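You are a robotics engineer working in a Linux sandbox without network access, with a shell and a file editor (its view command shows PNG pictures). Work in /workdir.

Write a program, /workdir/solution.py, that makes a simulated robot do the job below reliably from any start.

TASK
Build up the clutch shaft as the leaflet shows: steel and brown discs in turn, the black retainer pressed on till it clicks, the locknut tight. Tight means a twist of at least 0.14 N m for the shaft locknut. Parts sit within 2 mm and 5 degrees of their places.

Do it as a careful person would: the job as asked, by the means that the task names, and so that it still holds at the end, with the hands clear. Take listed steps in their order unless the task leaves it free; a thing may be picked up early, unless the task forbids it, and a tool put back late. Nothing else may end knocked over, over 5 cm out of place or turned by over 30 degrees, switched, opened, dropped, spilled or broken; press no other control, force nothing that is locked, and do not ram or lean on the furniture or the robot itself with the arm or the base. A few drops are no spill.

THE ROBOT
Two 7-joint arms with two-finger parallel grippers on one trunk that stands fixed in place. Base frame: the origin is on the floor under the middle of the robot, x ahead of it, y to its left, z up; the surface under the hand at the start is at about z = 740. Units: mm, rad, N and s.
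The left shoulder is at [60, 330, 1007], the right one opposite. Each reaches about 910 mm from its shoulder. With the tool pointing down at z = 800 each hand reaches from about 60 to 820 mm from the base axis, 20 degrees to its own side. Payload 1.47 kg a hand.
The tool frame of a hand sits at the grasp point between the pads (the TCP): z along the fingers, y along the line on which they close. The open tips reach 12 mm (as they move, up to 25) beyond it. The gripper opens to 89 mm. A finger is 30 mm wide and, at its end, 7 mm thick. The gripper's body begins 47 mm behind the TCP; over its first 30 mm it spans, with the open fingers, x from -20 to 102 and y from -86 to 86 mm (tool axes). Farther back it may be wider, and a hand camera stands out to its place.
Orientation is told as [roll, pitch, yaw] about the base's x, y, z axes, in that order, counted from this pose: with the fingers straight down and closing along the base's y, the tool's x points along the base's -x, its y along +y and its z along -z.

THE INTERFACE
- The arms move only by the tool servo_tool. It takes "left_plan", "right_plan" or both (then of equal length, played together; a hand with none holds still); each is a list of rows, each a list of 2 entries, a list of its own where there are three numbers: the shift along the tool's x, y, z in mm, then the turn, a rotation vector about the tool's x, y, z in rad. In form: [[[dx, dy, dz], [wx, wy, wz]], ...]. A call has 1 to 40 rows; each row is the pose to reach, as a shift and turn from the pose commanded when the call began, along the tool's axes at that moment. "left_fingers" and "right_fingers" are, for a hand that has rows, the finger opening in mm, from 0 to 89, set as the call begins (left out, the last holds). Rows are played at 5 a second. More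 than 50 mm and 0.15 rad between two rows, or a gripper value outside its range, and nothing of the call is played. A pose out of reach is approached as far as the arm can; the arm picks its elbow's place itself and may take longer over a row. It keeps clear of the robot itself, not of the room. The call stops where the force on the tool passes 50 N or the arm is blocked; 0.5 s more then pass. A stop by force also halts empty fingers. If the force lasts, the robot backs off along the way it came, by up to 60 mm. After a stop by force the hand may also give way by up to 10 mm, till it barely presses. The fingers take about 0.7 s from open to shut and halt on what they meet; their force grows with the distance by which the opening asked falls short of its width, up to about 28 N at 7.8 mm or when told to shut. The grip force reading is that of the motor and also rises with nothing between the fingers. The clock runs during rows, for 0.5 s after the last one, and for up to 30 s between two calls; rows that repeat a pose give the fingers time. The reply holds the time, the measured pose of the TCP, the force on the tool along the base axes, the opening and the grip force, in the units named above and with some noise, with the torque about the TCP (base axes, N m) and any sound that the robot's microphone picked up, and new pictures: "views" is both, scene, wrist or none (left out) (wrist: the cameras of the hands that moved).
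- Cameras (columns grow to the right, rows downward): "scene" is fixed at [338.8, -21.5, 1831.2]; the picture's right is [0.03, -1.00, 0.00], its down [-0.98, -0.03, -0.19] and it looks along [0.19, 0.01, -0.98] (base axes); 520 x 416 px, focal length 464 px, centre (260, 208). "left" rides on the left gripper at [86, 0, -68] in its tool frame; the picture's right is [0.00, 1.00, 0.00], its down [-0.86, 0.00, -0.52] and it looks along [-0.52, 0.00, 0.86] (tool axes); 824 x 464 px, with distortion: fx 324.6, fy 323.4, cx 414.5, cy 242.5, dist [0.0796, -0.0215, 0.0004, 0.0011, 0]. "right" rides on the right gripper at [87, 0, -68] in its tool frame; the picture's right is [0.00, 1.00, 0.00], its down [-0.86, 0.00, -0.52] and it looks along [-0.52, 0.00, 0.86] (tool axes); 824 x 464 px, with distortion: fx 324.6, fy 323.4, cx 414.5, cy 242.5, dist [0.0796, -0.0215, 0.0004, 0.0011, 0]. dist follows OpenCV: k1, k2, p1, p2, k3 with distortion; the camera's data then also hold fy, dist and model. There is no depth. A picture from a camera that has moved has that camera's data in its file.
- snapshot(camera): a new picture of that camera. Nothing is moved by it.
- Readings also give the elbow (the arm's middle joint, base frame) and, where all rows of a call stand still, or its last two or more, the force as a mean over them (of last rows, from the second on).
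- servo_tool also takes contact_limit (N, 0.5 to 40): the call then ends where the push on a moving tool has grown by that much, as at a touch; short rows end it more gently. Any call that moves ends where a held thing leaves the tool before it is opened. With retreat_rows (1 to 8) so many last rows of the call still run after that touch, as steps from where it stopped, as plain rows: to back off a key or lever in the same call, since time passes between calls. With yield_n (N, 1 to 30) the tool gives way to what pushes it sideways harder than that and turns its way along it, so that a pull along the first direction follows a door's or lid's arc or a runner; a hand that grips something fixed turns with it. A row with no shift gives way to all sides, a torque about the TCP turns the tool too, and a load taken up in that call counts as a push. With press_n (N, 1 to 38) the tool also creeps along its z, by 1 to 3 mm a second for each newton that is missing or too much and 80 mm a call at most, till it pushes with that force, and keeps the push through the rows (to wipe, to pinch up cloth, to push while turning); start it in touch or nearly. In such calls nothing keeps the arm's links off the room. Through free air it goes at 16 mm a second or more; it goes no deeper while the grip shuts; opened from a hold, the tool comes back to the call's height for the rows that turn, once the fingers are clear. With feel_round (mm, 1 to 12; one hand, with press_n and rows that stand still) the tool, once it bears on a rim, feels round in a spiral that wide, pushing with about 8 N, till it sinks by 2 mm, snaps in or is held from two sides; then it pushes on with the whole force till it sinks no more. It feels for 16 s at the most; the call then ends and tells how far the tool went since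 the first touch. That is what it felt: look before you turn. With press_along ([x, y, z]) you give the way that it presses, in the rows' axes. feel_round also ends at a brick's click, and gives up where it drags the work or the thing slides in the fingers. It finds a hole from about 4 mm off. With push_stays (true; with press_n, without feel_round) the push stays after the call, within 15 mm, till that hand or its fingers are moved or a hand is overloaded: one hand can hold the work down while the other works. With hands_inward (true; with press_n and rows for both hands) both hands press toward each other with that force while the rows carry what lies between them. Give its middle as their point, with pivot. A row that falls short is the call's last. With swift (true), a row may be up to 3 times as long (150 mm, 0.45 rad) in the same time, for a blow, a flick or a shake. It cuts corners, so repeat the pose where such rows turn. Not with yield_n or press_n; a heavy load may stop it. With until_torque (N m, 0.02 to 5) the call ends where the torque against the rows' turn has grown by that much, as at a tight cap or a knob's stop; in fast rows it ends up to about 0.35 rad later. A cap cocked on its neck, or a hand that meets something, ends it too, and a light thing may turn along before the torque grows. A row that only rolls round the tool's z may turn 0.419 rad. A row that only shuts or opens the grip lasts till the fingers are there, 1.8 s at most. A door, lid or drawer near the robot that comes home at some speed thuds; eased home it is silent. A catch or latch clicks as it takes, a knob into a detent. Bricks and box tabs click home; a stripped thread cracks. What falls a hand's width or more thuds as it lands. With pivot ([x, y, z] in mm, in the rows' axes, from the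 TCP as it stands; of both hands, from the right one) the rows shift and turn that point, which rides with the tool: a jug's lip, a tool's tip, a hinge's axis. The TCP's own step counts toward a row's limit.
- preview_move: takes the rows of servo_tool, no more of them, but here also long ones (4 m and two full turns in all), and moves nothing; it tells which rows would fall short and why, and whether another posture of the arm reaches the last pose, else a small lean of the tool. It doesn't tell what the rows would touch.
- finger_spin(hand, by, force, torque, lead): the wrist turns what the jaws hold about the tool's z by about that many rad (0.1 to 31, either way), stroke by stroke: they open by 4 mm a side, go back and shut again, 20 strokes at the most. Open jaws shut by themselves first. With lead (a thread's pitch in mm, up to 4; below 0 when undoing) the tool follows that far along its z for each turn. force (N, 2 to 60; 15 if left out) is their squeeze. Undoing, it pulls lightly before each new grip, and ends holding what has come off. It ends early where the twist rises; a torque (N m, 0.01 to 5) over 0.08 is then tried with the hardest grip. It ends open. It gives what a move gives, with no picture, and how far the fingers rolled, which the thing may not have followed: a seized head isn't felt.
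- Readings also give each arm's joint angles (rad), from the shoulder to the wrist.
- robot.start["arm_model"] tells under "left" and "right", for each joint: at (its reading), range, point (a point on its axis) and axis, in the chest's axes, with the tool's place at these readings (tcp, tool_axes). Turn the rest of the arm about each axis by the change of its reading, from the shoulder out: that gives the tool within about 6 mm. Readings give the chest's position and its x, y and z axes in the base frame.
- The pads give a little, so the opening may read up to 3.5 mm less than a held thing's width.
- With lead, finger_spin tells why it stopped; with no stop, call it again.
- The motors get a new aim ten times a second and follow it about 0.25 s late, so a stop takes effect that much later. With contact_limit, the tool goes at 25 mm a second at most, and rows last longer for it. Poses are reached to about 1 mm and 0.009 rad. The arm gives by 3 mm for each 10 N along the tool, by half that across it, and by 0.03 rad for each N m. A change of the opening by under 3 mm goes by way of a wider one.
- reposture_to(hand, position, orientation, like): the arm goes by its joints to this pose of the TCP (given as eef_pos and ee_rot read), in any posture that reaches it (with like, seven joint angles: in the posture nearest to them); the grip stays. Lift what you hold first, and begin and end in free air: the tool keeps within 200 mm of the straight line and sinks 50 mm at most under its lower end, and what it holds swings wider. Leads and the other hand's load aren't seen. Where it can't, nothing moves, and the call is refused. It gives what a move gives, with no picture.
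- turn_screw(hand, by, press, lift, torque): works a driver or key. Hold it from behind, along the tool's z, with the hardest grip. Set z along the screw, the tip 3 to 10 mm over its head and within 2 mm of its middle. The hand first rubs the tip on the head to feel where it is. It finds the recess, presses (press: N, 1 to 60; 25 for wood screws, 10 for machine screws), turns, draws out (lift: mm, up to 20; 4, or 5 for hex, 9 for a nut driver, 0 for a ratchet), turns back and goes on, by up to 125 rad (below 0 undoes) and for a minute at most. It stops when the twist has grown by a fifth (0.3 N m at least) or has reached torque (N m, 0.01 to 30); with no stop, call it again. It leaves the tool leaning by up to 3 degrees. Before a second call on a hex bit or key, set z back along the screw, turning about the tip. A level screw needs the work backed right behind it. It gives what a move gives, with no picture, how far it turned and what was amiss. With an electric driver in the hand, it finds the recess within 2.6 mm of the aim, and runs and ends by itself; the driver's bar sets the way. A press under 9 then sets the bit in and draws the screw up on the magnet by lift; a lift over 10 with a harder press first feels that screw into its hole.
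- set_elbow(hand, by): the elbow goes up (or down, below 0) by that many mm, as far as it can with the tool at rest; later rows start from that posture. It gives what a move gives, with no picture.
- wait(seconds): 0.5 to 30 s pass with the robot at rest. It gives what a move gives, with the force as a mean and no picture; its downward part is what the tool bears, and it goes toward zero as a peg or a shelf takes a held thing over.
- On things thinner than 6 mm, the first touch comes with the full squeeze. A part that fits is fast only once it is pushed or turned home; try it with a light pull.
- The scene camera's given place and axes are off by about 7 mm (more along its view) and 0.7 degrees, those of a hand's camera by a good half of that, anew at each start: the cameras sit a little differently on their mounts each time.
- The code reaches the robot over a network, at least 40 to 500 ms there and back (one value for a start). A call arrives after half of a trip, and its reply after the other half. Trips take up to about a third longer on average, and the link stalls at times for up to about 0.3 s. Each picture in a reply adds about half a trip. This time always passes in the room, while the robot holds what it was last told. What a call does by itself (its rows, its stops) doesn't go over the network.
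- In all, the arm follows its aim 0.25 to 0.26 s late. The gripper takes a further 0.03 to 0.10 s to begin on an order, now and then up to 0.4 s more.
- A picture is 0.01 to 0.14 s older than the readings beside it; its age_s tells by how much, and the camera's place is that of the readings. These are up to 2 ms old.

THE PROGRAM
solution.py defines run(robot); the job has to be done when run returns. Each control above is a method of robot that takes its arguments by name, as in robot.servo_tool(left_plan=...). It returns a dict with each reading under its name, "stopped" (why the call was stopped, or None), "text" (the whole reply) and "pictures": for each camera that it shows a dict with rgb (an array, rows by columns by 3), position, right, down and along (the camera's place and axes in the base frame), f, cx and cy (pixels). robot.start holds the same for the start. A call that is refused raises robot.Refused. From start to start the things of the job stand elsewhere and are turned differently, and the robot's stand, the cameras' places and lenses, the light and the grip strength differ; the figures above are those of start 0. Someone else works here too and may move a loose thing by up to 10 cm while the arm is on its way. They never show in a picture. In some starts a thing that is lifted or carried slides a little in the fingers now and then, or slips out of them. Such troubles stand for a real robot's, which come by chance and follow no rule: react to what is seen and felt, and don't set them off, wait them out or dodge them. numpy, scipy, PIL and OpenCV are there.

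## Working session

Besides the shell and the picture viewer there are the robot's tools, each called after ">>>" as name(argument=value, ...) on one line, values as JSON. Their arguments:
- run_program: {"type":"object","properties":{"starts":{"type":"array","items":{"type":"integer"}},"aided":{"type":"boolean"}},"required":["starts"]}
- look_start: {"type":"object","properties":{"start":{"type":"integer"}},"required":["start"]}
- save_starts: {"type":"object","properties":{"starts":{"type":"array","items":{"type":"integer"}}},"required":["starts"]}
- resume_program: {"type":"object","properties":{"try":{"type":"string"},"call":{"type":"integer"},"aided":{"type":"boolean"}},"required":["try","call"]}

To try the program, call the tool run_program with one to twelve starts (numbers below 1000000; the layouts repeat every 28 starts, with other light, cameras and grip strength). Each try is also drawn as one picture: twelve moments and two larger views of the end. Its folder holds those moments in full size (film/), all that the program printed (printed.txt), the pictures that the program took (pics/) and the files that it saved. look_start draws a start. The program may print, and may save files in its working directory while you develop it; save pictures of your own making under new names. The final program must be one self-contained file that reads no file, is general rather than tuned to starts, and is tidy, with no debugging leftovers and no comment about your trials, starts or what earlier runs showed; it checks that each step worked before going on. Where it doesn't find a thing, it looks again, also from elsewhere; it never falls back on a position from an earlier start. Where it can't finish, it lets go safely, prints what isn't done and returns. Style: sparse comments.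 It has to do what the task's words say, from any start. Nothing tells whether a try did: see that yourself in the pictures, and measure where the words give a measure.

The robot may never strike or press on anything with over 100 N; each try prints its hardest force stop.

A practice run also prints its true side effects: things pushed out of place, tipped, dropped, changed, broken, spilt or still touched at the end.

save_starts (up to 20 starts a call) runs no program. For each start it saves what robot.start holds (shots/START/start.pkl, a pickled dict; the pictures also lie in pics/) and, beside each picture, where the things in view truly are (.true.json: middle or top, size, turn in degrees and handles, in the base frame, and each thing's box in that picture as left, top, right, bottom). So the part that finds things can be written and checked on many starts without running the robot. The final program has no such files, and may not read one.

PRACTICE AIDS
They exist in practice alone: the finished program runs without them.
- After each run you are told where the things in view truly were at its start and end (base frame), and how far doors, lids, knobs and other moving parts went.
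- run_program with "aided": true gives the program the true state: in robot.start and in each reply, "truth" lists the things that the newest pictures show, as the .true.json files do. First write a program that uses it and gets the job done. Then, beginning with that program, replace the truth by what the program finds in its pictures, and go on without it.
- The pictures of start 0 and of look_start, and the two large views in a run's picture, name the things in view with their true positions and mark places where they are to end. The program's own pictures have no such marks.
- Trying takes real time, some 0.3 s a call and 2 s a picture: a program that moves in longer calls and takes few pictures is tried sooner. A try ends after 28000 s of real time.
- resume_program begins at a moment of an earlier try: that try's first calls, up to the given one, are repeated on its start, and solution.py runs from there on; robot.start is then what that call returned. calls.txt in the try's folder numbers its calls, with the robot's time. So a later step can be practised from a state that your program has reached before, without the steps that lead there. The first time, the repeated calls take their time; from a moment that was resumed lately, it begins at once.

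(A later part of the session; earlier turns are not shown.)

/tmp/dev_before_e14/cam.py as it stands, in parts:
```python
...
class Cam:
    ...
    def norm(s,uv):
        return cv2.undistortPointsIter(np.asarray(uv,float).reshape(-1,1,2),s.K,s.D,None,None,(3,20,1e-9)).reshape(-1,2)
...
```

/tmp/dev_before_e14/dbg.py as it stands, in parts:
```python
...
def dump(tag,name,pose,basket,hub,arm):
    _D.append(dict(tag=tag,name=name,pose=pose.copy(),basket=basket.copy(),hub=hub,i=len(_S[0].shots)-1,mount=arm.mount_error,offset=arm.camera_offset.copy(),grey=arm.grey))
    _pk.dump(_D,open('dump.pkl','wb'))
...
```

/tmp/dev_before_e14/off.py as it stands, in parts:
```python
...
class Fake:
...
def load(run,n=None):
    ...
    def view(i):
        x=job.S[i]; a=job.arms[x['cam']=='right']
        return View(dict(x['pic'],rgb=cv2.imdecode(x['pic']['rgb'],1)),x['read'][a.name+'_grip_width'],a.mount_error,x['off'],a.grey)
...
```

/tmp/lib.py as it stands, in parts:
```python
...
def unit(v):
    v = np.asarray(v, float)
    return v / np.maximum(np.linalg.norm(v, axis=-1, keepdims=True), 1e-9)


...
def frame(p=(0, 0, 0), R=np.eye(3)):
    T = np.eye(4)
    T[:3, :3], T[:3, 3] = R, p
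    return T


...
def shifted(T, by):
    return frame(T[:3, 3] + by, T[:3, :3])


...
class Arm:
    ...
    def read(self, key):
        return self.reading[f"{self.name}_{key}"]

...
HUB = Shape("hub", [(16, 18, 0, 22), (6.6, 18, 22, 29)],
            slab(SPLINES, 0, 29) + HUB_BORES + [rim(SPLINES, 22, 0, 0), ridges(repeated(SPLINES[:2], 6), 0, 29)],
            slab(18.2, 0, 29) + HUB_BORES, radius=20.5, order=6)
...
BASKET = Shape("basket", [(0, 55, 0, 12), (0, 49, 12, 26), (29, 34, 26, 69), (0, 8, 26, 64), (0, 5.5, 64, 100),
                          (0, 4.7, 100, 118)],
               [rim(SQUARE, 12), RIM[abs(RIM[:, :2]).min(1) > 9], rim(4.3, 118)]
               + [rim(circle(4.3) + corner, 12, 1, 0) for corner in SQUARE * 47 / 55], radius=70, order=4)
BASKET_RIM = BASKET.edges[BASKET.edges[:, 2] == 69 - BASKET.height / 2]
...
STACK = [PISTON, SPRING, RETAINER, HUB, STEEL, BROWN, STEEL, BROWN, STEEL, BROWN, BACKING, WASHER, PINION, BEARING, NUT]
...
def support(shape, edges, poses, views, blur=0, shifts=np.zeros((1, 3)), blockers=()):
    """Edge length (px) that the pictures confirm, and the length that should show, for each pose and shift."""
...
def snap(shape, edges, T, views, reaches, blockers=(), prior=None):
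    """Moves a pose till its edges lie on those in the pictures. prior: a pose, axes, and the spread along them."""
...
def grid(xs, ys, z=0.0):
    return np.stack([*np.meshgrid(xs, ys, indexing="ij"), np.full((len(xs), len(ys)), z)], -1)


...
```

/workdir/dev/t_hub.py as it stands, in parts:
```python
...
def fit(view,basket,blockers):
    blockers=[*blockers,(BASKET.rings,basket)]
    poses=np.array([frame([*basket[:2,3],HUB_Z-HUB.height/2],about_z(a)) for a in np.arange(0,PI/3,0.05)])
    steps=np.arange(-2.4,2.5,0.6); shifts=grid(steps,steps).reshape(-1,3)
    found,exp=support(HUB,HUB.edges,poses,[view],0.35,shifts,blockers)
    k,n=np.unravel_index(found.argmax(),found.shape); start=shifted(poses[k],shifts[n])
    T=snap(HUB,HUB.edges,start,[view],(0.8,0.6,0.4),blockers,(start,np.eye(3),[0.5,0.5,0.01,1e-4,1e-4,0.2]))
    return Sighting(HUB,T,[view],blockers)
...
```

```bash
cd /workdir; for r in 029_start57 029_start61 029_start68 029_start71 033_start59 033_start78 033_start83 033_start60; do echo $r; grep -E "STEP .*disc|  foot .* tips" runs/$r/log.txt | awk '/STEP/{n=$2} /foot/{printf "%s %s/%s  ", n,$2,$6} END{print ""}'; done; sed -n 1,140p dev/p6_plan.py
```

```text
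029_start57
steel 822.3/819.8  brown 823.4/821.1  steel 822.8/820.7  brown 823.2/821.2  steel 822.4/819.5  brown 823.0/821.0  backing 817.8/819.5  
029_start61
steel 821.3/819.3  brown 822.8/821.0  steel 821.0/819.3  brown 823.5/820.9  steel 818.8/818.5  brown 823.9/821.0  backing 817.8/820.1  
029_start68
steel 821.8/819.6  brown 822.7/821.1  steel 821.7/819.6  brown 822.5/820.9  steel 821.7/818.7  brown 823.5/821.2  backing 818.9/818.6  
029_start71
steel 821.5/819.5  brown 822.5/821.2  steel 822.9/820.8  brown 823.0/821.0  steel 820.7/818.3  brown 824.6/821.0  backing 815.5/817.7  
033_start59
steel 821.5/820.0  brown 822.5/821.0  steel 822.3/820.4  brown 823.0/821.0  steel 819.9/818.8  brown 824.7/821.0  backing 816.3/818.4  
033_start78
steel 820.9/818.9  brown 823.2/821.4  steel 820.1/818.5  brown 822.6/820.8  steel 820.8/818.8  brown 823.3/820.9  backing 817.0/819.3  
033_start83
steel 820.7/819.1  brown 823.0/820.9  steel 820.7/817.8  brown 822.8/821.2  steel 822.9/817.6  brown 823.8/821.0  backing 814.2/813.8  
033_start60
steel 821.5/819.4  brown 823.5/820.9  


# ---------------------------------------------------------------- obstacles

def hand_points(opening):
    """Points on the fingers and on the body of a gripper, in its tool frame."""
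    half, tip = opening / 2, tip_reach(opening)
    section = [(0, 0), (4, 0), (7.6, 0), (0, 10), (7.6, 10), (14, 11), (0, 22), (14, 26), (20, 38), (30, 52)]
    fingers = [(x, side * (half + y), tip - back) for x in (-15, -7.5, 0, 7.5, 15) for side in (-1, 1)
               for y, back in section]
    wide = max(56, half + 42)
    body = [(x, y, z) for z in (-47, -77) for x in (-20, -7, 7, 20) for y in np.linspace(-wide, wide, 11)]
    body += [(x, y, z) for z in (-47, -77, -105) for x in (38, 54, 70, 86, 102) for y in np.linspace(-42, 42, 7)]
    body += [(x, y, -back) for back, radius in ((105, 46), (140, 46), (180, 60), (220, 80), (260, 80))
             for x, y in circle(radius, 12)]
    return np.array(fingers), np.array(body)


class Terrain:
    """The height of whatever stands on the table."""

    CORNER, PITCH = np.array([100.0, -900.0]), 2.0

    def __init__(self, heights=None):
        self.heights = np.full((560, 900), TABLE_Z, np.float32) if heights is None else heights.copy()

    def add(self, points, top=None):
        """A convex body; top is its height, or gives it for each place."""
        cells = (points[:, :2] - self.CORNER) / self.PITCH
        mask = np.zeros(self.heights.shape, np.uint8)
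        cv2.fillConvexPoly(mask, cv2.convexHull(np.round(cells[:, ::-1]).astype(np.int32)), 1)
        cells = np.nonzero(mask)
        top = top(np.stack(cells, 1) * self.PITCH + self.CORNER) if callable(top) else top or points[:, 2].max()
        self.heights[cells] = np.maximum(self.heights[cells], top)

    def add_round(self, place, radius, top):
        self.add(place[:2] + circle(radius, 24), top)

    @cached_property
    def grown(self):
        return [cv2.dilate(self.heights, cv2.getStructuringElement(cv2.MORPH_ELLIPSE, (n, n))) for n in (3, 9)]

    def under(self, points, heights):
        cells = np.round((points[..., :2] - self.CORNER) / self.PITCH).astype(int)
        return heights[np.clip(cells[..., 0], 0, len(heights) - 1), np.clip(cells[..., 1], 0, heights.shape[1] - 1)]

    def above(self, poses, points, wide=True):
        points = points @ poses[:, :3, :3].swapaxes(1, 2) + poses[:, None, :3, 3]
        return (points[..., 2] - self.under(points, self.grown[wide])).min(1)

    def sunk(self, points):
        """The share of the points that are inside the terrain."""
        return (points[:, 2] < self.under(points, self.heights) - 4).mean()

    def clearance(self, poses, opening, load=None):
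        points = np.concatenate(hand_points(opening) + (() if load is None else (load,)))
        return self.above(np.asarray(poses), points)

    def free_spots(self, near, radius):
        """Level places around a point, with room for the fingers."""
        spots = near + grid(np.arange(-180, 200, 20.0), np.arange(-320, 321, 20.0)).reshape(-1, 3)
        spots[:, 2] = self.under(spots, self.heights)
        rings = np.concatenate([circle(k, 24) for k in (0.3, 0.55, 0.8, 1)])
        for margin in (20, 12, 5):
            inner, outer = (self.under(spots[:, None, :2] + (radius + gap) * rings, self.grown[0]) - spots[:, 2:]
                            for gap in (margin, 2.2 * margin))
            free = (abs(inner).max(1) < 1) & (outer.max(1) < 1) & np.isin(spots[:, 2], (TABLE_Z, BOARD_Z))
            if free.sum() > 4:
                return spots[free]
        raise Trouble("there is no free spot on the table")


def find_leaflet(cloud, views, board):
    """The pose of the leaflet, which leans back behind the board."""
    local = apply(inverse(board), cloud)
    points = cloud[(local[:, 0] > 150) & (abs(local[:, 1]) < 330) & (local[:, 2] > 25)]
    if len(points) < 30:
        return None
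    trios = points[np.random.default_rng(0).integers(len(points), size=(300, 3))]
    normals = unit(np.cross(trios[:, 1] - trios[:, 0], trios[:, 2] - trios[:, 0]))
    near = (abs(normals @ points.T - (normals * trios[:, 0]).sum(1)[:, None]) < 3) & normals.any(1)[:, None]
    points = points[near[near.sum(1).argmax()]]
    middle = points.mean(0)
    normal = np.linalg.svd(points - middle, full_matrices=False)[2][2]
    normal *= np.sign(normal[2])
    across = unit(np.cross(UP, normal))
    uphill = np.cross(normal, across)
    middle += across * np.percentile((points - middle) @ across, [1, 99]).mean()
    middle += uphill * ((TABLE_Z - middle[2]) / uphill[2] + LEAFLET_SIZE[1])
    T = frame(middle, np.c_[across, uphill, normal])
    shifts = np.arange(-60, 61, 2.0)[:, None] * across
    poses = np.array([shifted(T, shift) for shift in shifts])
    return poses[support(LEAFLET, LEAFLET.edges, poses, views, 1.5)[0].argmax()]


def clutter_in(cloud, board, parts):
    """Points on other things beside the board."""
    local = apply(inverse(board), cloud)
    points = cloud[(abs(local[:, 1]) > 385) & (abs(local[:, 1]) < 560) & (abs(local[:, 2] - 96) < 103)]
    for part in parts:
        points = points[np.linalg.norm((points - part.place)[:, :2], axis=1) > part.shape.radius + 25]
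    return points[(np.linalg.norm(points[:, None] - points, axis=2) < 20).sum(1) > 4]


def fixed_terrain(board, basket, leaflet, clutter):
    terrain = Terrain()
    terrain.add(apply(board, BOARD.edges[:, :3]), BOARD_Z)
    for side in (-1, 1):
        terrain.add(apply(board, [(x, side * y, 0) for x in (-600, 600) for y in (520, 1100)]), TABLE_Z + 165)
    terrain.add(apply(board, [(x, y, 0) for x in (390, 800) for y in (-900, 900)]), TABLE_Z + 330)
    if leaflet is None:
        terrain.add(apply(board, [(x, y, 0) for x in (160, 400) for y in (-240, 240)]), TABLE_Z + 270)
    else:
        corners = apply(leaflet, [(x, y, 0) for x, y in product(*((-half - 4, half + 4) for half in LEAFLET_SIZE))])
        terrain.add(corners, lambda xy: leaflet[2, 3] + 4 - (xy - leaflet[:2, 3]) @ leaflet[:2, 2] / leaflet[2, 2])
    for point in clutter:
        terrain.add_round(point, 14, point[2] + 8)
    for size in ((56, 56), (39, 68), (68, 39)):
        terrain.add(apply(basket, np.c_[CORNERS * size, np.zeros(4)]), BOARD_Z + 12)
    for _, radius, _, high in BASKET.rings[1:]:
        terrain.add_round(basket[:3, 3], radius + 1, BOARD_Z + BASKET.height / 2 + high)
    return terrain


# ---------------------------------------------------------------- ways to hold a part

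class Hold:
    """The pads bear on a band of the part's side. tips: where they end, above the part's foot, when it is fitted."""

    def __init__(self, width, low, high, tips=None, ways=24, offset=0.0, lean=0.14, aside=(0,)):
        self.width, self.low, self.high, self.tips = width, low, high, tips
        self.angles = offset + 2 * PI * np.arange(ways) / ways
        self.lean, self.aside = lean, aside


HOLDS = {
    PISTON: [Hold(22.4, 10.7, 21.6, 12.4, lean=0.08), Hold(55.6, 0, 10.7)],
    SPRING: [Hold(29.6, 0, 14, 8, lean=0.08)],
    RETAINER: [Hold(29.8, 0, 8, 2.4, lean=0.08)],
    HUB: [Hold(37.6, 0, 29, 21, ways=6), Hold(40.6, 0, 29, ways=6, offset=PI / 6)],
```

```bash
cd /workdir; sed -n 140,269p dev/p6_plan.py; sed -n 280,290p dev/p7_job.py
```

```text
    HUB: [Hold(37.6, 0, 29, 21, ways=6), Hold(40.6, 0, 29, ways=6, offset=PI / 6)],
    STEEL: [Hold(68.4, 0, 3, -1.4, ways=4, lean=0.36, aside=(0, -7, 7)), Hold(55.6, 0, 3, ways=4, offset=PI / 4)],
    BROWN: [Hold(55.2, 0, 3, -1.4, lean=0.36, aside=(0, -5, 5, -9, 9))],
    BACKING: [Hold(68.4, 0, 8, 2.5, ways=4, lean=0.36, aside=(0, -7, 7)), Hold(55.6, 0, 8, ways=4, offset=PI / 4)],
    WASHER: [Hold(28, 0, 3, -1.2, lean=0.08)],
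    PINION: [Hold(51, 0, 16, 6, lean=0.22)],
    BEARING: [Hold(31.8, 0, 10, 3, lean=0.14)],
    NUT: [Hold(24.4, 4.2, 14, 6.5, ways=6, offset=PI / 6, lean=0), Hold(28, 0, 4.2)],
}
SET_DOWN_LEANS = (-1.0, 0.25)


def solid(shape):
    return shape.hull * np.r_[[shape.radius / shape.rings[:, 1].max()] * 2, 1]


def backed(poses, by):
    return poses @ frame([0, 0, -by])


def set_down_lean(shape, in_hand):
    """The lean at which to put a held part down, and how far from upright the part is then."""
    lean = np.arctan2(-in_hand[..., 0, 2], -in_hand[..., 2, 2])
    if shape.reversible:
        lean = wrap(lean - np.mean(SET_DOWN_LEANS), PI) + np.mean(SET_DOWN_LEANS)
    else:
        lean = wrap(lean - np.mean(SET_DOWN_LEANS)) + np.mean(SET_DOWN_LEANS)
    return np.clip(lean, *SET_DOWN_LEANS), abs(lean - np.clip(lean, *SET_DOWN_LEANS))


@cache
def grasps(shape, hold, fitting):
    """Poses of the tool in a part's frame, with their costs: those that can fit it, or all that merely hold it."""
    middle, tip, band = (hold.low + hold.high) / 2, tip_reach(hold.width), hold.high - hold.low
    if fitting:
        leans = [lean for lean in np.arange(-5, 6) * 0.07 if abs(lean) <= hold.lean + 1e-6]
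        ways = [(lean, aside, (middle - hold.tips - higher) * np.cos(lean), 0.3 * abs(higher))
                for lean, aside, higher in product(leans, hold.aside, (0, -0.8, -1.6, 0.8, 1.5, 2.3))]
    else:
        ways = list(product(np.radians(np.arange(-180, 180, 7.5)), (0, -4, 4, -8, 8, -10.5, 10.5, -12, 12),
                            (-4, -1, 1, 1.8, 2.6, 4, 5.5, 7, 10, 14), [0]))
    lean, aside, deep, cost = np.array(ways).T
    axis = np.c_[-np.sin(lean), 0 * lean, -np.cos(lean)]
    centre = np.c_[aside, 0 * lean, tip - deep]
    line = centre[:, None] + np.linspace(-0.5, 0.5, 15)[:, None] * band * axis[:, None]
    covered = ((abs(line[..., 0]) < 15 - 2 * abs(axis[:, 2:])) & (tip - line[..., 2] >= 2 * abs(axis[:, :1]))).mean(1) * band
    good = covered >= min(0.45 * band, 4.5)
    R = Rotation.from_rotvec(np.outer(lean, [0, -1, 0])).as_matrix() @ TOOL_DOWN
    poses = np.tile(np.eye(4), (len(R), 1, 1))
    poses[:, :3, :3], poses[:, :3, 3] = R, (middle - shape.height / 2) * UP - np.einsum("nij,nj->ni", R, centre)
    points = hand_points(hold.width)[0] @ R.swapaxes(1, 2) + poses[:, None, :3, 3]
    for _, outer, low, high in shape.rings[shape.rings[:, 1] > hold.width / 2 + 1]:
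        good &= ~((np.linalg.norm(points[..., :2], axis=2) < outer + 5)
                  & (points[..., 2] > low - 0.8) & (points[..., 2] < high + 0.8)).any(1)
    if fitting:
        cost = cost + 0.3 * np.maximum(0, hold.tips - shape.height / 2 - points[..., 2].min(1))
    else:
        cost = cost + 1.5 * np.maximum(0, 1 - covered / min(band, 9)) + 0.1 * np.maximum(0, 5 - deep)
        cost = cost + 3 * set_down_lean(shape, np.linalg.inv(poses))[1]
    return (np.concatenate([frame(R=about_z(angle)) @ poses[good] for angle in hold.angles]),
            np.tile((cost + 0.04 * abs(aside))[good], len(hold.angles)))


Plan = namedtuple("Plan", "cost arm hold grasp opening room fitting")


def plan_grasps(arm, part, hold, terrain, seat_cost=None):
    """Grasps that the arm can reach without touching anything; with seat_cost, only those that can fit the part."""
    fitting = seat_cost is not None
    local, cost = grasps(part.shape, hold, fitting)
    poses = part.pose @ local
    cost = cost + np.maximum(arm.strain(poses), arm.strain(backed(poses, 45)))
    cost += 0.8 * np.arccos(np.clip(-poses[:, 2, 2], -1, 1))
    cost += seat_cost(arm, local) if fitting else 2 * abs(poses[:, 2, 1])
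    if part.shape.height < 4:
        deep = tip_reach(hold.width) + (local[:, :3, 2] * local[:, :3, 3]).sum(1)
        cost += 0.5 * np.maximum(0, 2.6 + np.minimum(2, 6 * (np.sin(part.tilt) + abs(local[:, 2, 0]))) - deep)
    keep = np.nonzero((cost < 50) & (poses[:, 2, 2] < -0.3))[0]
    plans = []
    for spare in (14, 8):
        opening = min(89, hold.width + spare)
        tips = np.concatenate([hand_points(width)[0] for width in (hold.width, opening)])
        room = terrain.above(poses[keep], tips, wide=False)
        some, room = keep[room > 0.3], room[room > 0.3]
        body = np.min([terrain.above(backed(poses[some], by), hand_points(opening)[1]) for by in (0, 45)], axis=0)
        way_in = np.min([terrain.above(backed(poses[some], by), tips, wide=False) for by in (10, 25, 45)], axis=0)
        extra = 0.4 * np.maximum(0, 2.2 - room) + 0.05 * np.maximum(0, 20 - body) + 0.1 * (14 - spare)
        plans += [Plan(cost[k] + more, arm, hold, local[k], opening, below, fitting)
                  for k, more, below, fine in zip(some, extra, room, (body > 4) & (way_in > 2)) if fine]
    return plans


def drags(part, terrain, arms):
    """Level shifts that would take a part to more room or into easier reach, with their costs."""
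    points, around = apply(part.pose, solid(part.shape)), np.concatenate([circle(part.shape.radius + gap, 24) for gap in (8, 20)])
    for way, length in product(np.c_[circle(1, 16), np.zeros(16)], (30, 60, 90, 120)):
        front, end = points[(points - part.place) @ way > 0.3 * part.shape.radius], part.place + length * way
        swept = terrain.under(front + way * np.arange(6, length + 8, 3)[:, None, None], terrain.heights)
        if swept.max() < max(part.lowest + 2.5, terrain.under(part.place, terrain.heights) + 1):
            uneven = abs(terrain.under(end[:2] + around, terrain.heights) - terrain.under(end, terrain.heights)) > 2
            reach = max(arm.slack(tool_pose(end + 30 * UP)) for arm in arms)
            yield 3 * uneven.mean() + max(0, 35 - reach) / 15 + length / 200, length * way


def drag_poses(part, move, terrain, bearing):
    """Poses with a corner of the shut fingers on the middle of a part, that stay clear along a move."""
    top, (fingers, body) = np.r_[part.place[:2], apply(part.pose, part.shape.hull)[:, 2].max()], hand_points(2)
    for way, lean, yaw in product((-0.5, 0, 0.5, 1.5, -1.5, 3), (0.2, 0.45, 0.65, 0.85), np.arange(0, 2 * PI, PI / 8)):
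        R = about_z(bearing + way) @ turn([0, -lean, 0]) @ about_z(yaw) @ TOOL_DOWN
        ends = fingers @ R.T
        T = frame(top - ends[ends[:, 2] < ends[:, 2].min() + 1.5].mean(0), R)
        poses = np.array([shifted(T, s * move) for s in np.linspace(0, 1, 8)])
        if terrain.above(poses, body).min() > 6 + min(12, top[2] - part.lowest) and terrain.above(poses, fingers, False).min() > -1:
            yield T


def viewpoints(arm, place, terrain, distances):
    """Poses from which the hand camera sees a place, with the directions towards it and the costs."""
    bearing, poses, costs = arm.bearing(place), [], []
    for roll, lean, row, away in product(np.arange(0.8, 5.6, 0.39), (0, 0.3, 0.6, -0.25), (-0.35, -0.1, 0.2), distances):
        R = about_z(bearing) @ turn([0, -lean, 0]) @ about_z(arm.side * roll) @ TOOL_DOWN
        poses.append(frame(place - R @ apply(View.MOUNT, away * unit([0, row, 1])), R))
        costs.append(away / 100 + 0.5 * abs(lean))
    poses = np.array(poses)
    rays = (poses @ View.MOUNT)[:, :3, 3] - place
    targets = place + np.c_[circle(18, 6), np.full(6, 6)]
    lines = targets[:, None] + rays[:, None, None] * np.linspace(0.08, 0.7, 16)[:, None]
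    costs = np.array(costs) + 3 * (terrain.under(lines, terrain.heights) > lines[..., 2]).any(2).mean(1)
    costs += arm.strain(poses) + 100 * (terrain.clearance(poses, 89) < 30)
    return poses[costs < 50], unit(rays[costs < 50]), costs[costs < 50]
        place = [*self.basket[:2, 3], BOARD_Z + step.seat + step.shape.height / 2]
        return np.array([frame(place, about_z(first + 2 * PI * k / count)) for k in range(count)])

    def seat_poses(self, step, grasp):
        """The tool's poses for each grasp at each seat. Deep in the basket, the fingers need its slots."""
        if not step.shape.order:
            spin = np.zeros(grasp.shape) + np.eye(4)
            across = unit(grasp[..., :2, 1])
            spin[..., 0, :2], spin[..., 1, :2] = across[..., ::-1] * [1, -1], across
            grasp = spin @ grasp
        return self.seats(step) @ grasp[..., None, :, :]
```

```bash
cd /workdir; awk '/def unhook/,/def see_splines/' /tmp/dev_before_e14/p7_job.py; awk '/def press_disc_home/,/def tighten/' /tmp/dev_before_e14/p7_job.py; grep -l "feel" runs/0*/log.txt; grep -h -E "felt|feel" runs/0[23]*/log.txt | cut -c1-330 | tail -20
```

```text
    def unhook(self, yaw):
        """Presses on the hub's top, and drags a disc that is hooked there till it drops. Returns the height of the tips."""
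        arm, start = self.stand_over_shaft(32, (yaw, yaw + PI))
        arm.move(shifted(start, (HUB_Z + 20 + tip_reach(32) - start[2, 3]) * UP), step=20)
        arm.move(shifted(arm.aim, -23 * UP), step=2, contact_limit=4)
        log("   rim", round(arm.measured()[2, 3] - tip_reach(32), 1))  #D
        if arm.measured()[2, 3] - tip_reach(32) > HUB_Z + 1.5:
            arm.move(rest=3, press_n=6, feel_round=5)
            arm.resync()
            log("   rim", round(arm.measured()[2, 3] - tip_reach(32), 1))  #D
        height = arm.measured()[2, 3] - tip_reach(32)
        arm.move(shifted(arm.aim, 15 * UP), start, step=15)
        return height

    def see_splines(self, step, view):
    def press_disc_home(self, step):
        """The same for a disc, which may hang askew. The fingers cannot get quite down to the lowest ones."""
        top = max(BOARD_Z + step.seat + step.shape.height, LOWEST_TCP - 24)
        wanted = 2 if top < LOWEST_TCP - 23 else 1
        for attempt in range(8):
            excess = self.press_through_slots(step, attempt % 2, min(5 + 2 * attempt, 13)) - top
            wanted = wanted - 1 if abs(excess).max() < 1.6 else 2
            if not wanted or excess.max() < -1.6:
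                break
            if wanted == 2 and (attempt > 1 or excess.min() < -1.6 or excess.max() > RIM_Z - top):
                height = max(self.unhook(heading(self.basket) + (attempt / 2 + k) * PI / 2) for k in (0, 1))
                if height > HUB_Z + 1.5 and attempt > 2:
                    excess = np.array([height - top])
                    break
        self.withdraw()
        return excess[abs(excess).argmax()]

    def regrip(self, load, seat, excess):
        """Takes hold again of a part that is stuck above its seat."""
        arm, stuck = load.arm, shifted(seat, excess * UP)
        goal = self.lowest(load, stuck)
        self.use(arm)
        if self.travel(arm, shifted(goal, (SHAFT_Z + 38 - goal[2, 3]) * UP), load.width + 7, then=[goal]):
            arm.move(goal, step=2.5, contact_limit=3)
            arm.grip(load.width - 13)
            load.pose = inverse(arm.measured()) @ stuck @ load.pose
            self.load = load
            if load.held:
                return
            self.let_go()
        raise Trouble(f"the {load.shape.name} is stuck above its seat")

    def tighten(self, step):
```

```bash
cd /workdir; awk '/STEP brown disc 2/,/STEP brown disc 4/' runs/035_start60/log.txt | grep -v pic | cut -c1-200 | grep -E -A7 "close|STEP" | grep -v "^--" | head -60
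```

```text
STEP brown disc 2
      #94 576s l servo [571.3, -73.0, 939.0] [-0.002, -0.005, 1.232] F [0.7, 0.1, -0.1] w 88.6 0.0 q [ 0.71  0.68 -0.07  0.04 -1.26] 
      #97 578s l servo [520.9, -135.6, 893.7] [-0.005, 0.0, 0.454] F [0.1, -0.1, 0.0] w 88.6 0.1 q [ 0.72  0.71  0.1  -0.07 -1.86] 
      #100 584s l servo [578.2, -102.7, 898.9] [0.216, 0.211, -3.077] F [0.0, 0.3, 0.2] w 88.6 0.1 q [ 1.02  0.59 -0.41  0.36  0.52] 
  shaft brown disc [ 554.15 -117.62  818.2 ] tilt 21 yaw -152 m 0.45 | err [0.15 0.38 2.2 ] true tilt 26 dyaw -0.1
      #103 592s l servo [329.5, 450.2, 1018.6] [-0.004, 0.002, 1.002] F [-0.2, -1.1, 0.6] w 88.6 0.1 q [ 0.72 -1.   -0.75 -0.61 -1.9 ] 
      #105 595s r servo [554.0, -124.3, 917.3] [-0.004, 0.002, -1.562] F [0.8, 0.4, 0.0] w 88.3 0.0 q [ 0.11  0.27  0.31 -0.09 -1.12] 
      #108 597s r servo [508.5, -98.8, 879.9] [0.276, -0.11, -0.798] F [0.4, 0.0, 0.7] w 88.3 0.1 q [ 0.07  0.07  0.41 -0.12 -1.79] 
  close brown disc [ 554.52 -118.24  818.05] tilt 26 yaw -152 m 0.52 | err [ 0.52 -0.24  2.05] true tilt 26 dyaw 0.2
      #111 603s r servo [548.2, -107.7, 907.0] [0.001, 0.0, -2.642] F [-0.9, -0.5, -0.6] w 59.4 0.1 q [ 0.16  0.29  0.29 -0.1  -0.  ] 
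      #112 604s r servo [548.1, -107.9, 857.9] [0.001, 0.0, -2.641] F [-0.2, 0.8, 0.6] w 59.4 0.1 q [ 0.17  0.36  0.28 -0.13  0.01] 
      #113 607s r servo [549.1, -108.4, 848.4] [0.003, 0.0, -2.642] F [-0.1, 1.0, 1.5] w 59.4 0.3 q [ 0.17  0.37  0.28 -0.14  0.02] stopped in row 10 (right hand): touch
   unhook [ 2.64 -3.51 -0.  ] 827.2
      #114 609s r servo [551.7, -111.5, 841.9] [0.003, 0.002, -2.642] F [-1.3, 0.1, 3.1] w 59.4 0.3 q [ 0.17  0.39  0.27 -0.14  0.02] 
   unhooked 820.7
      #115 611s r servo [551.7, -111.7, 907.0] [0.001, 0.002, -2.642] F [-0.6, 0.6, 0.2] w 59.4 0.1 q [ 0.16  0.29  0.29 -0.1  -0.01] 
STEP brown disc 3
      #117 612s r servo [511.4, -138.5, 938.7] [-0.002, 0.0, -2.735] F [0.1, -0.3, 0.0] w 88.5 0.1 q [ 0.13  0.1   0.28 -0.03  0.02] 
      #120 616s r servo [531.8, -136.4, 919.8] [0.298, 0.002, -1.176] F [-0.1, -0.3, 0.2] w 88.5 0.0 q [ 0.08  0.01  0.3   0.   -1.58] 
      #123 618s r servo [555.2, -80.0, 893.2] [-0.005, 0.001, -1.564] F [-0.5, 0.7, -0.3] w 88.5 0.0 q [ 0.21  0.37  0.29 -0.12 -1.03] 
  shaft brown disc [ 556.04 -121.7   818.58] tilt 26 yaw 87 m 0.52 | err [0.04 0.3  1.58] true tilt 26 dyaw -1.6
      #126 625s r servo [510.9, -103.5, 931.0] [-0.004, 0.0, 2.759] F [0.6, 0.6, 0.0] w 88.5 0.0 q [ 0.37  0.15  0.1  -0.01  0.86] 
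      #129 628s r servo [556.9, -160.2, 886.9] [0.002, -0.002, 1.594] F [-0.7, -1.5, -0.4] w 88.5 0.1 q [ 0.38  0.27 -0.06  0.02  1.86] 
  close brown disc [ 555.48 -121.44  818.49] tilt 25 yaw 28 m 0.59 | err [-0.52  0.56  1.49] true tilt 26 dyaw -1.3
      #132 634s r servo [561.6, -130.4, 907.8] [0.003, 0.0, -2.531] F [-0.2, -0.8, 0.7] w 59.6 0.0 q [ 0.23  0.29  0.17 -0.06 -0.19] 
      #133 635s r servo [561.3, -130.3, 857.7] [0.003, 0.0, -2.531] F [0.6, -0.1, -0.1] w 59.6 0.1 q [ 0.23  0.36  0.16 -0.08 -0.18] 
      #134 638s r servo [561.9, -130.2, 848.7] [0.0, 0.0, -2.532] F [0.3, 0.3, 0.3] w 59.6 0.6 q [ 0.23  0.37  0.16 -0.08 -0.18] stopped in row 9 (right hand): touch
   unhook [-2.03  5.7  -0.  ] 827.5
      #135 640s r servo [559.8, -124.4, 841.6] [-0.002, 0.0, -2.529] F [-2.6, -1.2, 5.5] w 60.1 1.0 q [ 0.24  0.39  0.16 -0.08 -0.17] 
   unhooked 820.4
      #136 642s r servo [559.5, -125.0, 905.7] [0.0, 0.002, -2.531] F [-0.4, 0.4, 0.0] w 59.5 0.2 q [ 0.23  0.29  0.17 -0.06 -0.18] 
STEP brown disc 4
```

```bash
cd /workdir; for f in $(grep -l "   rim" runs/0*/log.txt); do echo $f; grep -E "   rim|heights" $f | tr -s ' ' | tr '\n' ';' | cut -c1-700; echo; done 2>/dev/null | head -40
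```

```text
runs/017_start2/log.txt
 heights [16.07 17.38]; heights [4.78 4.58]; heights [3.78 4.48]; heights [1.01 1.5 ]; heights [1.6 1.29]; heights [ 1.97 27.87]; rim 829.8; heights [18.77 8.47]; heights [ 1.61 25.09]; rim 822.6; heights [17.88 7.98]; rim 827.0;

runs/017_start3/log.txt
 heights [3.79 4.19]; heights [3.69 3.69]; heights [0.82 0.72]; heights [2.22 0.52]; heights [12.1 -0.3]; heights [-0.3 -0.2]; heights [-0.4 -0.42]; heights [-0.11 -0.01]; heights [ 0.21 -0.09]; heights [ 0.89 -2.91]; rim 824.3; heights [ 0.6 -0.41]; heights [ 0. -3.12]; rim 824.5;

runs/019_start2/log.txt
 heights [ 3.88 15.09]; heights [4.6 4.6]; heights [11.89 13.6 ]; rim 821.1; heights [4.59 3.89]; heights [3.61 5.01]; heights [0.72 1.72]; heights [1.32 1.32]; heights [ 3.32 -0.08]; heights [-0.18 -0.38]; heights [-0.38 5.32]; rim 821.1; heights [-0.19 -0.19]; heights [-0.29 -0.39];

runs/020_start2/log.txt
 heights [ 1.48 31.38]; rim 826.4; rim 823.4; rim 828.0; rim 823.0; heights [-0.2 -0.3]; heights [-0.3 -0.2];

runs/021_start3/log.txt
 heights [ 0.77 -2.93]; rim 826.9; rim 822.5; rim 823.4; heights [-0.53 -0.63]; heights [-0.03 -0.03];

runs/033_start60/log.txt
 heights [3.18 3.89]; heights [3.78 3.68]; heights [2.47 0.67]; heights [12.67 1.27]; heights [2.47 0.47]; heights [11.77 0.67]; rim 823.5; rim 828.5; rim 828.0;

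runs/035_start60/log.txt
 rim 825.9; rim 825.8; rim 821.1; heights [1.1 1.51]; heights [1.5 2.01]; rim 820.5; heights [-0.2 -0.4];
```

```bash
cd /workdir/dev; cat > t_mis.py <<'E'
from off import *
import sys
steps=np.arange(-2.4,2.5,0.4); NEAR=grid(steps,steps).reshape(-1,3)
def slide(shape,edges,T,view,blockers):
    f=support(shape,edges,T[None],[view],0.35,NEAR,blockers)[0][0]
    return shifted(T,NEAR[f.argmax()])
def mis(view,shape,pose,B,H,new):
    guess=view.tool@pose
    disc = snap(shape, shape.edges, guess, [view], (0.7, 0.5, 0.4), [(BASKET.rings[3:], B)],(guess, view.tool[:3, :3], [1, 1, 0.05, 0.01, 0.01, 0.01]))
    bl=[(shape.rings, disc), (HUB.rings, H)]
    if new: B=slide(BASKET,BASKET_RIM,B,view,bl)
    basket = snap(BASKET, BASKET_RIM, B, [view], (1, 0.6, 0.4), bl,(B, np.eye(3), [1, 1, 0.01, 1e-4, 1e-4, 1e-3]))
    hub = frame([*basket[:2, 3], H[2, 3]], H[:3, :3]); bl=[(shape.rings, disc), (BASKET.rings, basket)]
    if new: hub=slide(HUB,HUB.edges,hub,view,bl)
    hub = snap(HUB, HUB.edges, hub, [view], (0.8, 0.6, 0.4), bl,(hub, np.eye(3), [0.5, 0.5, 0.01, 1e-4, 1e-4, 1e-3]))
    return (basket-disc)[:2,3],(hub-disc)[:2,3]
rows=[]
for run in sys.argv[1:]:
    job=load(run)
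    for d in pickle.load(open(f'/workdir/runs/{run}/dump.pkl','rb')):
        if d['tag']!='close': continue
        shape=[s for s in STACK if s.name==d['name']][0]; v=job.view(d['i'])
        tr=[t for t in job.S[d['i']]['truth'] if 'size' in t and np.linalg.norm((np.array(t['centre'])-d['basket'][:3,3])[:2])<8]
        g=lambda k:[np.array(t['centre']) for t in tr if k in t['name']]
        disc=[np.array(t['centre']) for t in tr if 'disc' in t['name'] and t['centre'][2]>820]
        if not disc or not g('hub') or not g('basket'): continue
        o,n=mis(v,shape,d['pose'],d['basket'],d['hub'],0),mis(v,shape,d['pose'],d['basket'],d['hub'],1)
        tb,th=(g('basket')[0]-disc[0])[:2],(g('hub')[0]-disc[0])[:2]
        w=unit((v.eye-d['basket'][:3,3])[:2]); R=np.array([w,[-w[1],w[0]]])
        row=np.r_[R@(o[0]-tb),R@(o[1]-th),R@(n[0]-tb),R@(n[1]-th)]; rows.append(row)
        if np.abs(row[:4]-row[4:]).max()>0.35: print(run,d['i'],d['name'][:5],row)
rows=np.array(rows); print(len(rows),'mean',rows.mean(0),'\nstd',rows.std(0))
E
OMP_NUM_THREADS=1 python t_mis.py 035_start60 033_start60 033_start59 033_start78 033_start83 029_start57 029_start61 029_start68 029_start71 2>&1 | tail -40
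```

```text
029_start57 75 steel [ 2.17 -0.34  2.4   0.43  0.61 -0.35  0.55 -0.03]
029_start57 76 steel [ 1.55 -0.07  0.78  0.37  0.46 -0.09  0.62  0.23]
029_start57 77 steel [2.21 0.17 1.87 1.02 2.22 0.17 0.66 0.57]
029_start57 91 backi [ 2.35  0.17  0.13  0.68  0.7   0.06 -0.04  0.7 ]
029_start61 61 steel [ 0.67 -0.79 -0.35 -0.71  2.58 -0.77 -0.44 -0.71]
029_start61 62 steel [ 0.78 -0.02 -0.35  0.06  2.71 -0.03 -0.49  0.06]
029_start61 83 steel [ 0.8   0.02 -0.36  0.1   2.66 -0.   -0.57  0.14]
029_start61 84 steel [ 0.73 -0.54 -0.34 -0.35  2.59 -0.56 -0.4  -0.35]
029_start61 85 steel [ 0.76 -0.21 -0.29 -0.09  2.56 -0.23 -0.3  -0.09]
029_start61 92 brown [ 0.45  0.04  0.68  0.77  0.46  0.04 -0.05 -0.05]
029_start61 98 backi [ 0.75 -0.26 -0.44  0.    2.51 -0.25 -0.55  0.04]
029_start61 99 backi [ 0.76  0.31 -0.29  0.52  2.5   0.29 -0.33  0.54]
029_start61 100 backi [ 1.02 -0.08 -0.05  0.16  2.76 -0.05 -0.08  0.17]
029_start61 101 backi [ 1.33  0.    0.41  0.24  2.99 -0.02  0.44  0.24]
029_start68 40 steel [-0.07  0.35  0.31  0.63  2.78  0.34  0.37  0.72]
029_start68 41 steel [0.46 0.21 0.51 0.48 1.19 0.18 0.56 0.54]
029_start68 42 steel [ 0.06 -0.25  0.18  0.07  2.42 -0.27  0.18  0.13]
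029_start68 55 steel [ 0.07 -0.4  -0.03 -1.12  2.37 -0.39 -0.01 -0.86]
029_start68 56 steel [-0.22  0.26 -0.23 -0.38  1.89  0.2  -0.38 -0.25]
029_start68 57 steel [ 0.21  0.48  0.07 -0.14  2.4   0.49 -0.05 -0.04]
029_start68 62 brown [ 0.25  1.86 -0.23  1.83  0.51  0.16  0.43 -0.12]
029_start68 63 brown [-0.47  1.09 -0.84  0.28  0.04 -0.19 -0.33 -0.32]
029_start68 64 brown [-0.34  0.83 -0.71 -0.03  0.1  -0.53 -0.55 -0.62]
029_start68 69 steel [-0.71  0.67 -0.13  0.22  1.45  0.02  0.02  0.15]
029_start68 70 steel [-0.22  1.08  0.29  0.35  1.85  0.18  0.32  0.2 ]
029_start68 76 brown [ 0.14 -0.07 -0.02 -0.11  0.15 -0.07 -0.57 -0.52]
029_start71 44 steel [ 0.78  0.41  0.38  0.33  2.29  0.39 -0.29  0.45]
029_start71 45 steel [ 0.53 -0.13 -0.41 -0.21  1.88 -0.17 -0.73 -0.18]
029_start71 58 steel [ 2.2   0.56  2.6   0.6   2.2   0.56 -0.39  0.45]
029_start71 59 steel [ 2.61 -0.32  1.59 -0.26  2.62 -0.32  0.05 -0.29]
029_start71 60 steel [ 2.41 -0.2   2.82 -0.33  2.41 -0.2  -0.08 -0.19]
029_start71 61 steel [ 2.13 -0.19  2.34 -0.36  2.14 -0.19 -0.37 -0.21]
029_start71 73 steel [ 0.03  0.22  0.09  0.28  2.34  0.21 -0.38  0.44]
029_start71 74 steel [ 0.32  0.1   0.13  0.3   2.48  0.08 -0.05  0.35]
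029_start71 84 backi [0.8  0.09 0.68 0.5  2.43 0.08 0.48 0.59]
029_start71 85 backi [0.48 0.24 0.3  0.65 2.25 0.26 0.25 0.72]
029_start71 86 backi [0.5  0.24 0.19 0.7  2.21 0.25 0.03 0.69]
029_start71 87 backi [ 0.82 -0.21  0.06  0.2   1.95 -0.24  0.01  0.23]
150 mean [ 0.48  0.1   0.17  0.14  1.11  0.02 -0.19  0.11] 
std [0.91 0.43 0.81 0.45 0.99 0.33 0.63 0.43]
```

```bash
cd /workdir/dev; python - <<'E'
s=open('t_mis.py').read()
s=s.replace("""    bl=[(shape.rings, disc), (HUB.rings, H)]
    if new: B=slide(BASKET,BASKET_RIM,B,view,bl)
""","""    if new:
        hub = frame([*B[:2, 3], H[2, 3]], H[:3, :3]); bl=[(shape.rings, disc), (BASKET.rings, B)]
        hub=slide(HUB,HUB.edges,hub,view,bl)
        hub = snap(HUB, HUB.edges, hub, [view], (0.8, 0.6, 0.4), bl,(hub, np.eye(3), [0.5, 0.5, 0.01, 1e-4, 1e-4, 1e-3]))
        B=frame([*hub[:2,3],B[2,3]],B[:3,:3])
        basket = snap(BASKET, BASKET_RIM, B, [view], (0.7, 0.5, 0.4), [(shape.rings, disc), (HUB.rings, hub)],(B, np.eye(3), [0.6, 0.6, 0.01, 1e-4, 1e-4, 1e-3]))
        return (basket-disc)[:2,3],(hub-disc)[:2,3]
    bl=[(shape.rings, disc), (HUB.rings, H)]
""").replace("if np.abs(row[:4]-row[4:]).max()>0.35: print(run,d['i'],d['name'][:5],row)","if np.abs(row[4:]).max()>1.15: print(run,d['i'],d['name'][:5],row,R@(th-tb))\n        kinds.append(d['name'])").replace("rows=[]\n","rows=[]; kinds=[]\n")
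s+="\nfor k in set(kinds): r=rows[np.array(kinds)==k]; print(k,len(r),r.mean(0),r.std(0))\n"
open('t_mis.py','w').write(s)
E
OMP_NUM_THREADS=1 python t_mis.py 035_start60 033_start60 033_start59 033_start78 033_start83 029_start57 029_start61 029_start68 029_start71 2>&1 | tail -40
```

```text
035_start60 9 brown [ 3.74 -0.27  3.38 -0.04  0.48 -0.31  1.17 -0.48] [0. 0.]
033_start59 109 backi [-0.51 -0.18 -0.44 -0.26 -3.16 -0.19 -3.36  0.1 ] [0. 0.]
033_start59 110 backi [-0.51 -0.04 -0.3  -0.18 -3.24 -0.05 -3.39  0.07] [0. 0.]
033_start59 111 backi [-0.01  0.13  0.04 -0.01 -2.84  0.11 -3.17  0.01] [0. 0.]
033_start78 44 steel [-0.55  0.66 -0.29  0.94 -1.52  0.67 -0.44  0.95] [-1.   -0.02]
033_start83 48 brown [ 0.1   0.4  -0.69  0.49 -1.47  0.38 -1.05  0.5 ] [0. 0.]
029_start57 75 steel [ 2.17 -0.34  2.4   0.43 -0.06 -1.66  0.06 -0.31] [ 0. -1.]
029_start57 82 brown [-0.41 -0.03 -0.53  0.86 -1.84 -0.05 -0.6   0.81] [-0.72 -1.21]
029_start57 83 brown [-0.12 -0.76 -0.34  0.15 -1.52 -0.77 -0.47  0.1 ] [-0.65 -1.25]
029_start61 67 brown [-0.37  0.01 -0.35  0.4  -1.6  -0.05 -0.41  0.33] [-0.74 -0.67]
029_start61 101 backi [ 1.33  0.    0.41  0.24  1.38 -0.    0.42  0.23] [ 1.   -0.05]
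029_start71 50 brown [ 0.03  0.32 -0.62  0.28 -1.29  0.34 -0.87  0.5 ] [0. 0.]
029_start71 53 brown [ 0.15  0.49 -0.56  0.54 -1.17  0.61 -0.74  0.62] [0. 0.]
029_start71 66 brown [-0.02  0.08 -0.67  0.1  -1.32  0.16 -0.86  0.24] [0. 0.]
150 mean [ 0.48  0.1   0.17  0.14  0.05  0.01 -0.14  0.08] 
std [0.91 0.43 0.81 0.45 0.76 0.38 0.64 0.45]
steel disc 58 [ 0.44  0.11  0.2   0.18  0.12  0.06 -0.1   0.17] [0.94 0.37 0.84 0.46 0.55 0.43 0.41 0.42]
backing disc 21 [ 0.57  0.01  0.12  0.05 -0.04  0.01 -0.4   0.09] [0.81 0.31 0.44 0.49 1.33 0.34 1.25 0.5 ]
brown disc 71 [ 0.49  0.12  0.17  0.13  0.01 -0.02 -0.1   0.  ] [0.9  0.5  0.86 0.44 0.66 0.35 0.51 0.44]
```

```bash
cd /workdir/dev; cat > t_mis2.py <<'E'
from off import *
import sys
from t_hub import fit
def near(r): steps=np.arange(-r,r+0.01,0.4); return grid(steps,steps).reshape(-1,3)
def slide(shape,edges,T,view,blockers,r):
    S=near(r); f=support(shape,edges,T[None],[view],0.35,S,blockers)[0][0]
    return shifted(T,S[f.argmax()])
def mis(view,shape,pose,B,H,r):
    guess=view.tool@pose
    disc = snap(shape, shape.edges, guess, [view], (0.7, 0.5, 0.4), [(BASKET.rings[3:], B)],(guess, view.tool[:3, :3], [1, 1, 0.05, 0.01, 0.01, 0.01]))
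    bl=[(shape.rings, disc), (BASKET.rings, B)]
    hub=slide(HUB,HUB.edges,H,view,bl,r) if r else H
    hub = snap(HUB, HUB.edges, hub, [view], (0.8, 0.6, 0.4), bl,(hub, np.eye(3), [0.5, 0.5, 0.01, 1e-4, 1e-4, 1e-3]))
    B=shifted(B,(hub-H)[:3,3])
    basket = snap(BASKET, BASKET_RIM, B, [view], (0.7, 0.5, 0.4), [(shape.rings, disc), (HUB.rings, hub)],(B, np.eye(3), [0.6, 0.6, 0.01, 1e-4, 1e-4, 1e-3]))
    return (basket-disc)[:2,3],(hub-disc)[:2,3],(H-disc)[:2,3]
rows=[]; kinds=[]
for run in sys.argv[1:]:
    job=load(run)
    for d in pickle.load(open(f'/workdir/runs/{run}/dump.pkl','rb')):
        if 'disc' not in d['name']: continue
        shape=[s for s in STACK if s.name==d['name']][0]
        if d['tag']=='hand': hand=d; H=None; continue
        v=job.view(d['i'])
        if H is None:
            hv=job.view(hand['i']); s=fit(hv,d['basket'],[(shape.rings,hv.tool@d['pose'])]); H=s.pose
        tr=[t for t in job.S[d['i']]['truth'] if 'size' in t and np.linalg.norm((np.array(t['centre'])-d['basket'][:3,3])[:2])<8]
        g=lambda k:[np.array(t['centre']) for t in tr if k in t['name']]
        disc=[np.array(t['centre']) for t in tr if 'disc' in t['name'] and t['centre'][2]>820]
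        if not disc or not g('hub') or not g('basket'): continue
        o,n=mis(v,shape,d['pose'],d['basket'],H,0),mis(v,shape,d['pose'],d['basket'],H,1.2)
        tb,th=(g('basket')[0]-disc[0])[:2],(g('hub')[0]-disc[0])[:2]
        w=unit((v.eye-d['basket'][:3,3])[:2]); R=np.array([w,[-w[1],w[0]]])
        row=np.r_[R@(o[2]-th),R@(o[0]-tb),R@(o[1]-th),R@(n[0]-tb),R@(n[1]-th)]; rows.append(row); kinds.append(d['name'])
        if np.abs(row[2:]).max()>1.2: print(run,d['i'],d['name'][:5],row,round(s.match,2))
rows=np.array(rows); print(len(rows),'mean',rows.mean(0),'\nstd',rows.std(0))
for k in set(kinds): r=rows[np.array(kinds)==k]; print(k,len(r),r.mean(0),r.std(0))
E
OMP_NUM_THREADS=1 python t_mis2.py 035_start60 033_start60 033_start59 033_start78 033_start83 029_start57 029_start61 029_start68 029_start71 2>&1 | tail -40
```

```text
035_start60 8 brown [ 1.3   0.08  2.68 -0.88  0.79 -0.08  1.68 -1.44 -0.63 -0.26] 0.47
035_start60 9 brown [ 1.56  0.51  2.78 -0.81  1.12 -0.11  2.2  -1.39 -0.41 -0.26] 0.47
035_start60 18 brown [-1.11 -0.06 -1.38 -0.28 -0.84 -0.3  -1.32 -0.3  -0.94 -0.52] 0.56
033_start60 45 brown [ 0.59 -0.18  2.47 -0.22  0.01 -0.3   2.47 -0.19 -0.17 -0.31] 0.6
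033_start60 46 brown [ 0.43 -0.12  2.25 -0.15 -0.45 -0.13  2.24 -0.12 -0.5  -0.07] 0.6
033_start60 47 brown [-0.14  0.33  1.56  0.39 -1.1   0.26  1.56  0.39 -1.2   0.31] 0.6
033_start60 48 brown [ 0.43  0.52  2.07  0.6  -0.45  0.56  2.05  0.6  -0.91  0.4 ] 0.6
033_start59 109 backi [-2.21  0.24 -2.25 -0.16 -3.3   0.11 -2.27 -0.17 -3.37  0.09] 0.39
033_start59 110 backi [-2.32  0.41 -2.16 -0.   -3.43  0.09 -2.17  0.   -3.55  0.1 ] 0.39
033_start59 111 backi [-1.84  0.66 -1.73  0.13 -3.05  0.1  -1.74  0.13 -3.17  0.05] 0.39
033_start78 44 steel [-0.01  1.   -1.72  0.59 -0.39  0.92 -1.73  0.59 -0.44  0.93] 0.46
033_start78 51 brown [ 0.32  0.33  0.25  0.72 -0.1   0.12 -1.24  0.82 -0.26  0.13] 0.6
033_start78 60 steel [-0.86 -0.03 -1.48 -0.3  -0.58 -0.2  -1.47 -0.29 -0.57 -0.22] 0.44
033_start78 65 brown [0.51 0.56 0.27 1.65 0.59 0.55 0.27 1.65 0.59 0.55] 0.53
033_start78 67 brown [ 0.38  0.22  0.    1.35  0.19  0.32 -0.06  1.37  0.15  0.31] 0.53
033_start78 78 steel [-0.16  0.57 -1.35  0.4  -0.63  0.56 -1.36  0.41 -0.75  0.57] 0.42
033_start78 79 steel [-0.49  0.21 -1.13  0.1  -0.7   0.18 -1.25  0.1  -0.73  0.22] 0.42
033_start78 80 steel [-0.34 -0.17 -1.25 -0.38 -0.31 -0.21 -1.25 -0.38 -0.31 -0.21] 0.42
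033_start78 95 backi [-0.34 -0.46 -1.32  0.15 -0.44 -0.5  -1.32  0.15 -0.44 -0.5 ] 0.41
033_start83 88 backi [ 0.2   0.87  0.1   0.81 -0.05  0.8  -1.67  0.54 -0.62  0.99] 0.28
029_start57 55 brown [ 0.98  0.68 -0.07  1.68  0.76  0.6  -0.06  1.68  0.7   0.6 ] 0.52
029_start57 56 brown [ 0.14  0.37 -0.89  1.45  0.04  0.21 -0.83  1.42  0.04  0.18] 0.52
029_start57 62 steel [-0.23  0.22  2.18 -0.47 -0.25  0.07  2.19 -0.48 -0.26  0.05] 0.48
029_start57 63 steel [0.1  0.47 2.34 0.07 0.11 0.62 2.32 0.07 0.1  0.62] 0.48
029_start57 68 brown [ 0.51 -0.13  1.5  -0.24  0.12  0.02  1.49 -0.24  0.07  0.03] 0.49
029_start57 69 brown [ 0.59 -0.13  1.76 -0.44  0.12 -0.05  1.74 -0.44  0.09 -0.05] 0.49
029_start57 83 brown [ 0.46  0.09 -0.14 -0.76 -0.34  0.09 -1.58 -0.77 -1.11 -0.22] 0.48
029_start57 90 backi [ 1.25 -0.14  1.77  0.45  1.04 -0.02  1.77  0.43  1.01 -0.03] 0.46
029_start57 91 backi [ 0.19  0.58  1.64  1.01  0.03  0.67  1.61  1.02 -0.02  0.67] 0.46
029_start68 62 brown [ 0.69  0.24  0.07  1.45  0.42 -0.11  0.06  1.44  0.38 -0.14] 0.57
029_start68 63 brown [ 0.01 -0.31 -0.9   1.23 -0.32 -0.34 -0.98  1.23 -0.36 -0.4 ] 0.57
029_start71 58 steel [ 0.43  0.58  2.2   0.55  0.55  0.64  1.74  0.6  -0.32  0.49] 0.42
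029_start71 59 steel [ 0.73 -0.36  2.58 -0.32  0.1  -0.36  2.58 -0.32  0.07 -0.34] 0.42
029_start71 60 steel [ 0.55 -0.    2.41 -0.2   0.57 -0.16  2.37 -0.19 -0.07 -0.14] 0.42
029_start71 61 steel [ 0.31 -0.04  2.11 -0.19 -0.38 -0.18  2.1  -0.19 -0.42 -0.18] 0.42
150 mean [ 0.36  0.16  0.12  0.16 -0.05  0.11 -0.04  0.14 -0.21  0.08] 
std [0.6  0.42 0.97 0.49 0.65 0.42 0.97 0.52 0.65 0.45]
steel disc 58 [ 0.39  0.24 -0.01  0.15  0.02  0.18 -0.06  0.14 -0.1   0.18] [0.45 0.43 1.02 0.38 0.45 0.42 1.   0.36 0.45 0.42]
backing disc 21 [ 0.21  0.16 -0.    0.1  -0.32  0.1  -0.22  0.08 -0.42  0.11] [1.05 0.54 1.07 0.36 1.26 0.49 1.13 0.33 1.27 0.51]
brown disc 71 [ 0.38  0.1   0.26  0.18 -0.03  0.06  0.03  0.15 -0.23 -0.  ] [0.51 0.37 0.87 0.59 0.48 0.39 0.87 0.66 0.47 0.43]
```

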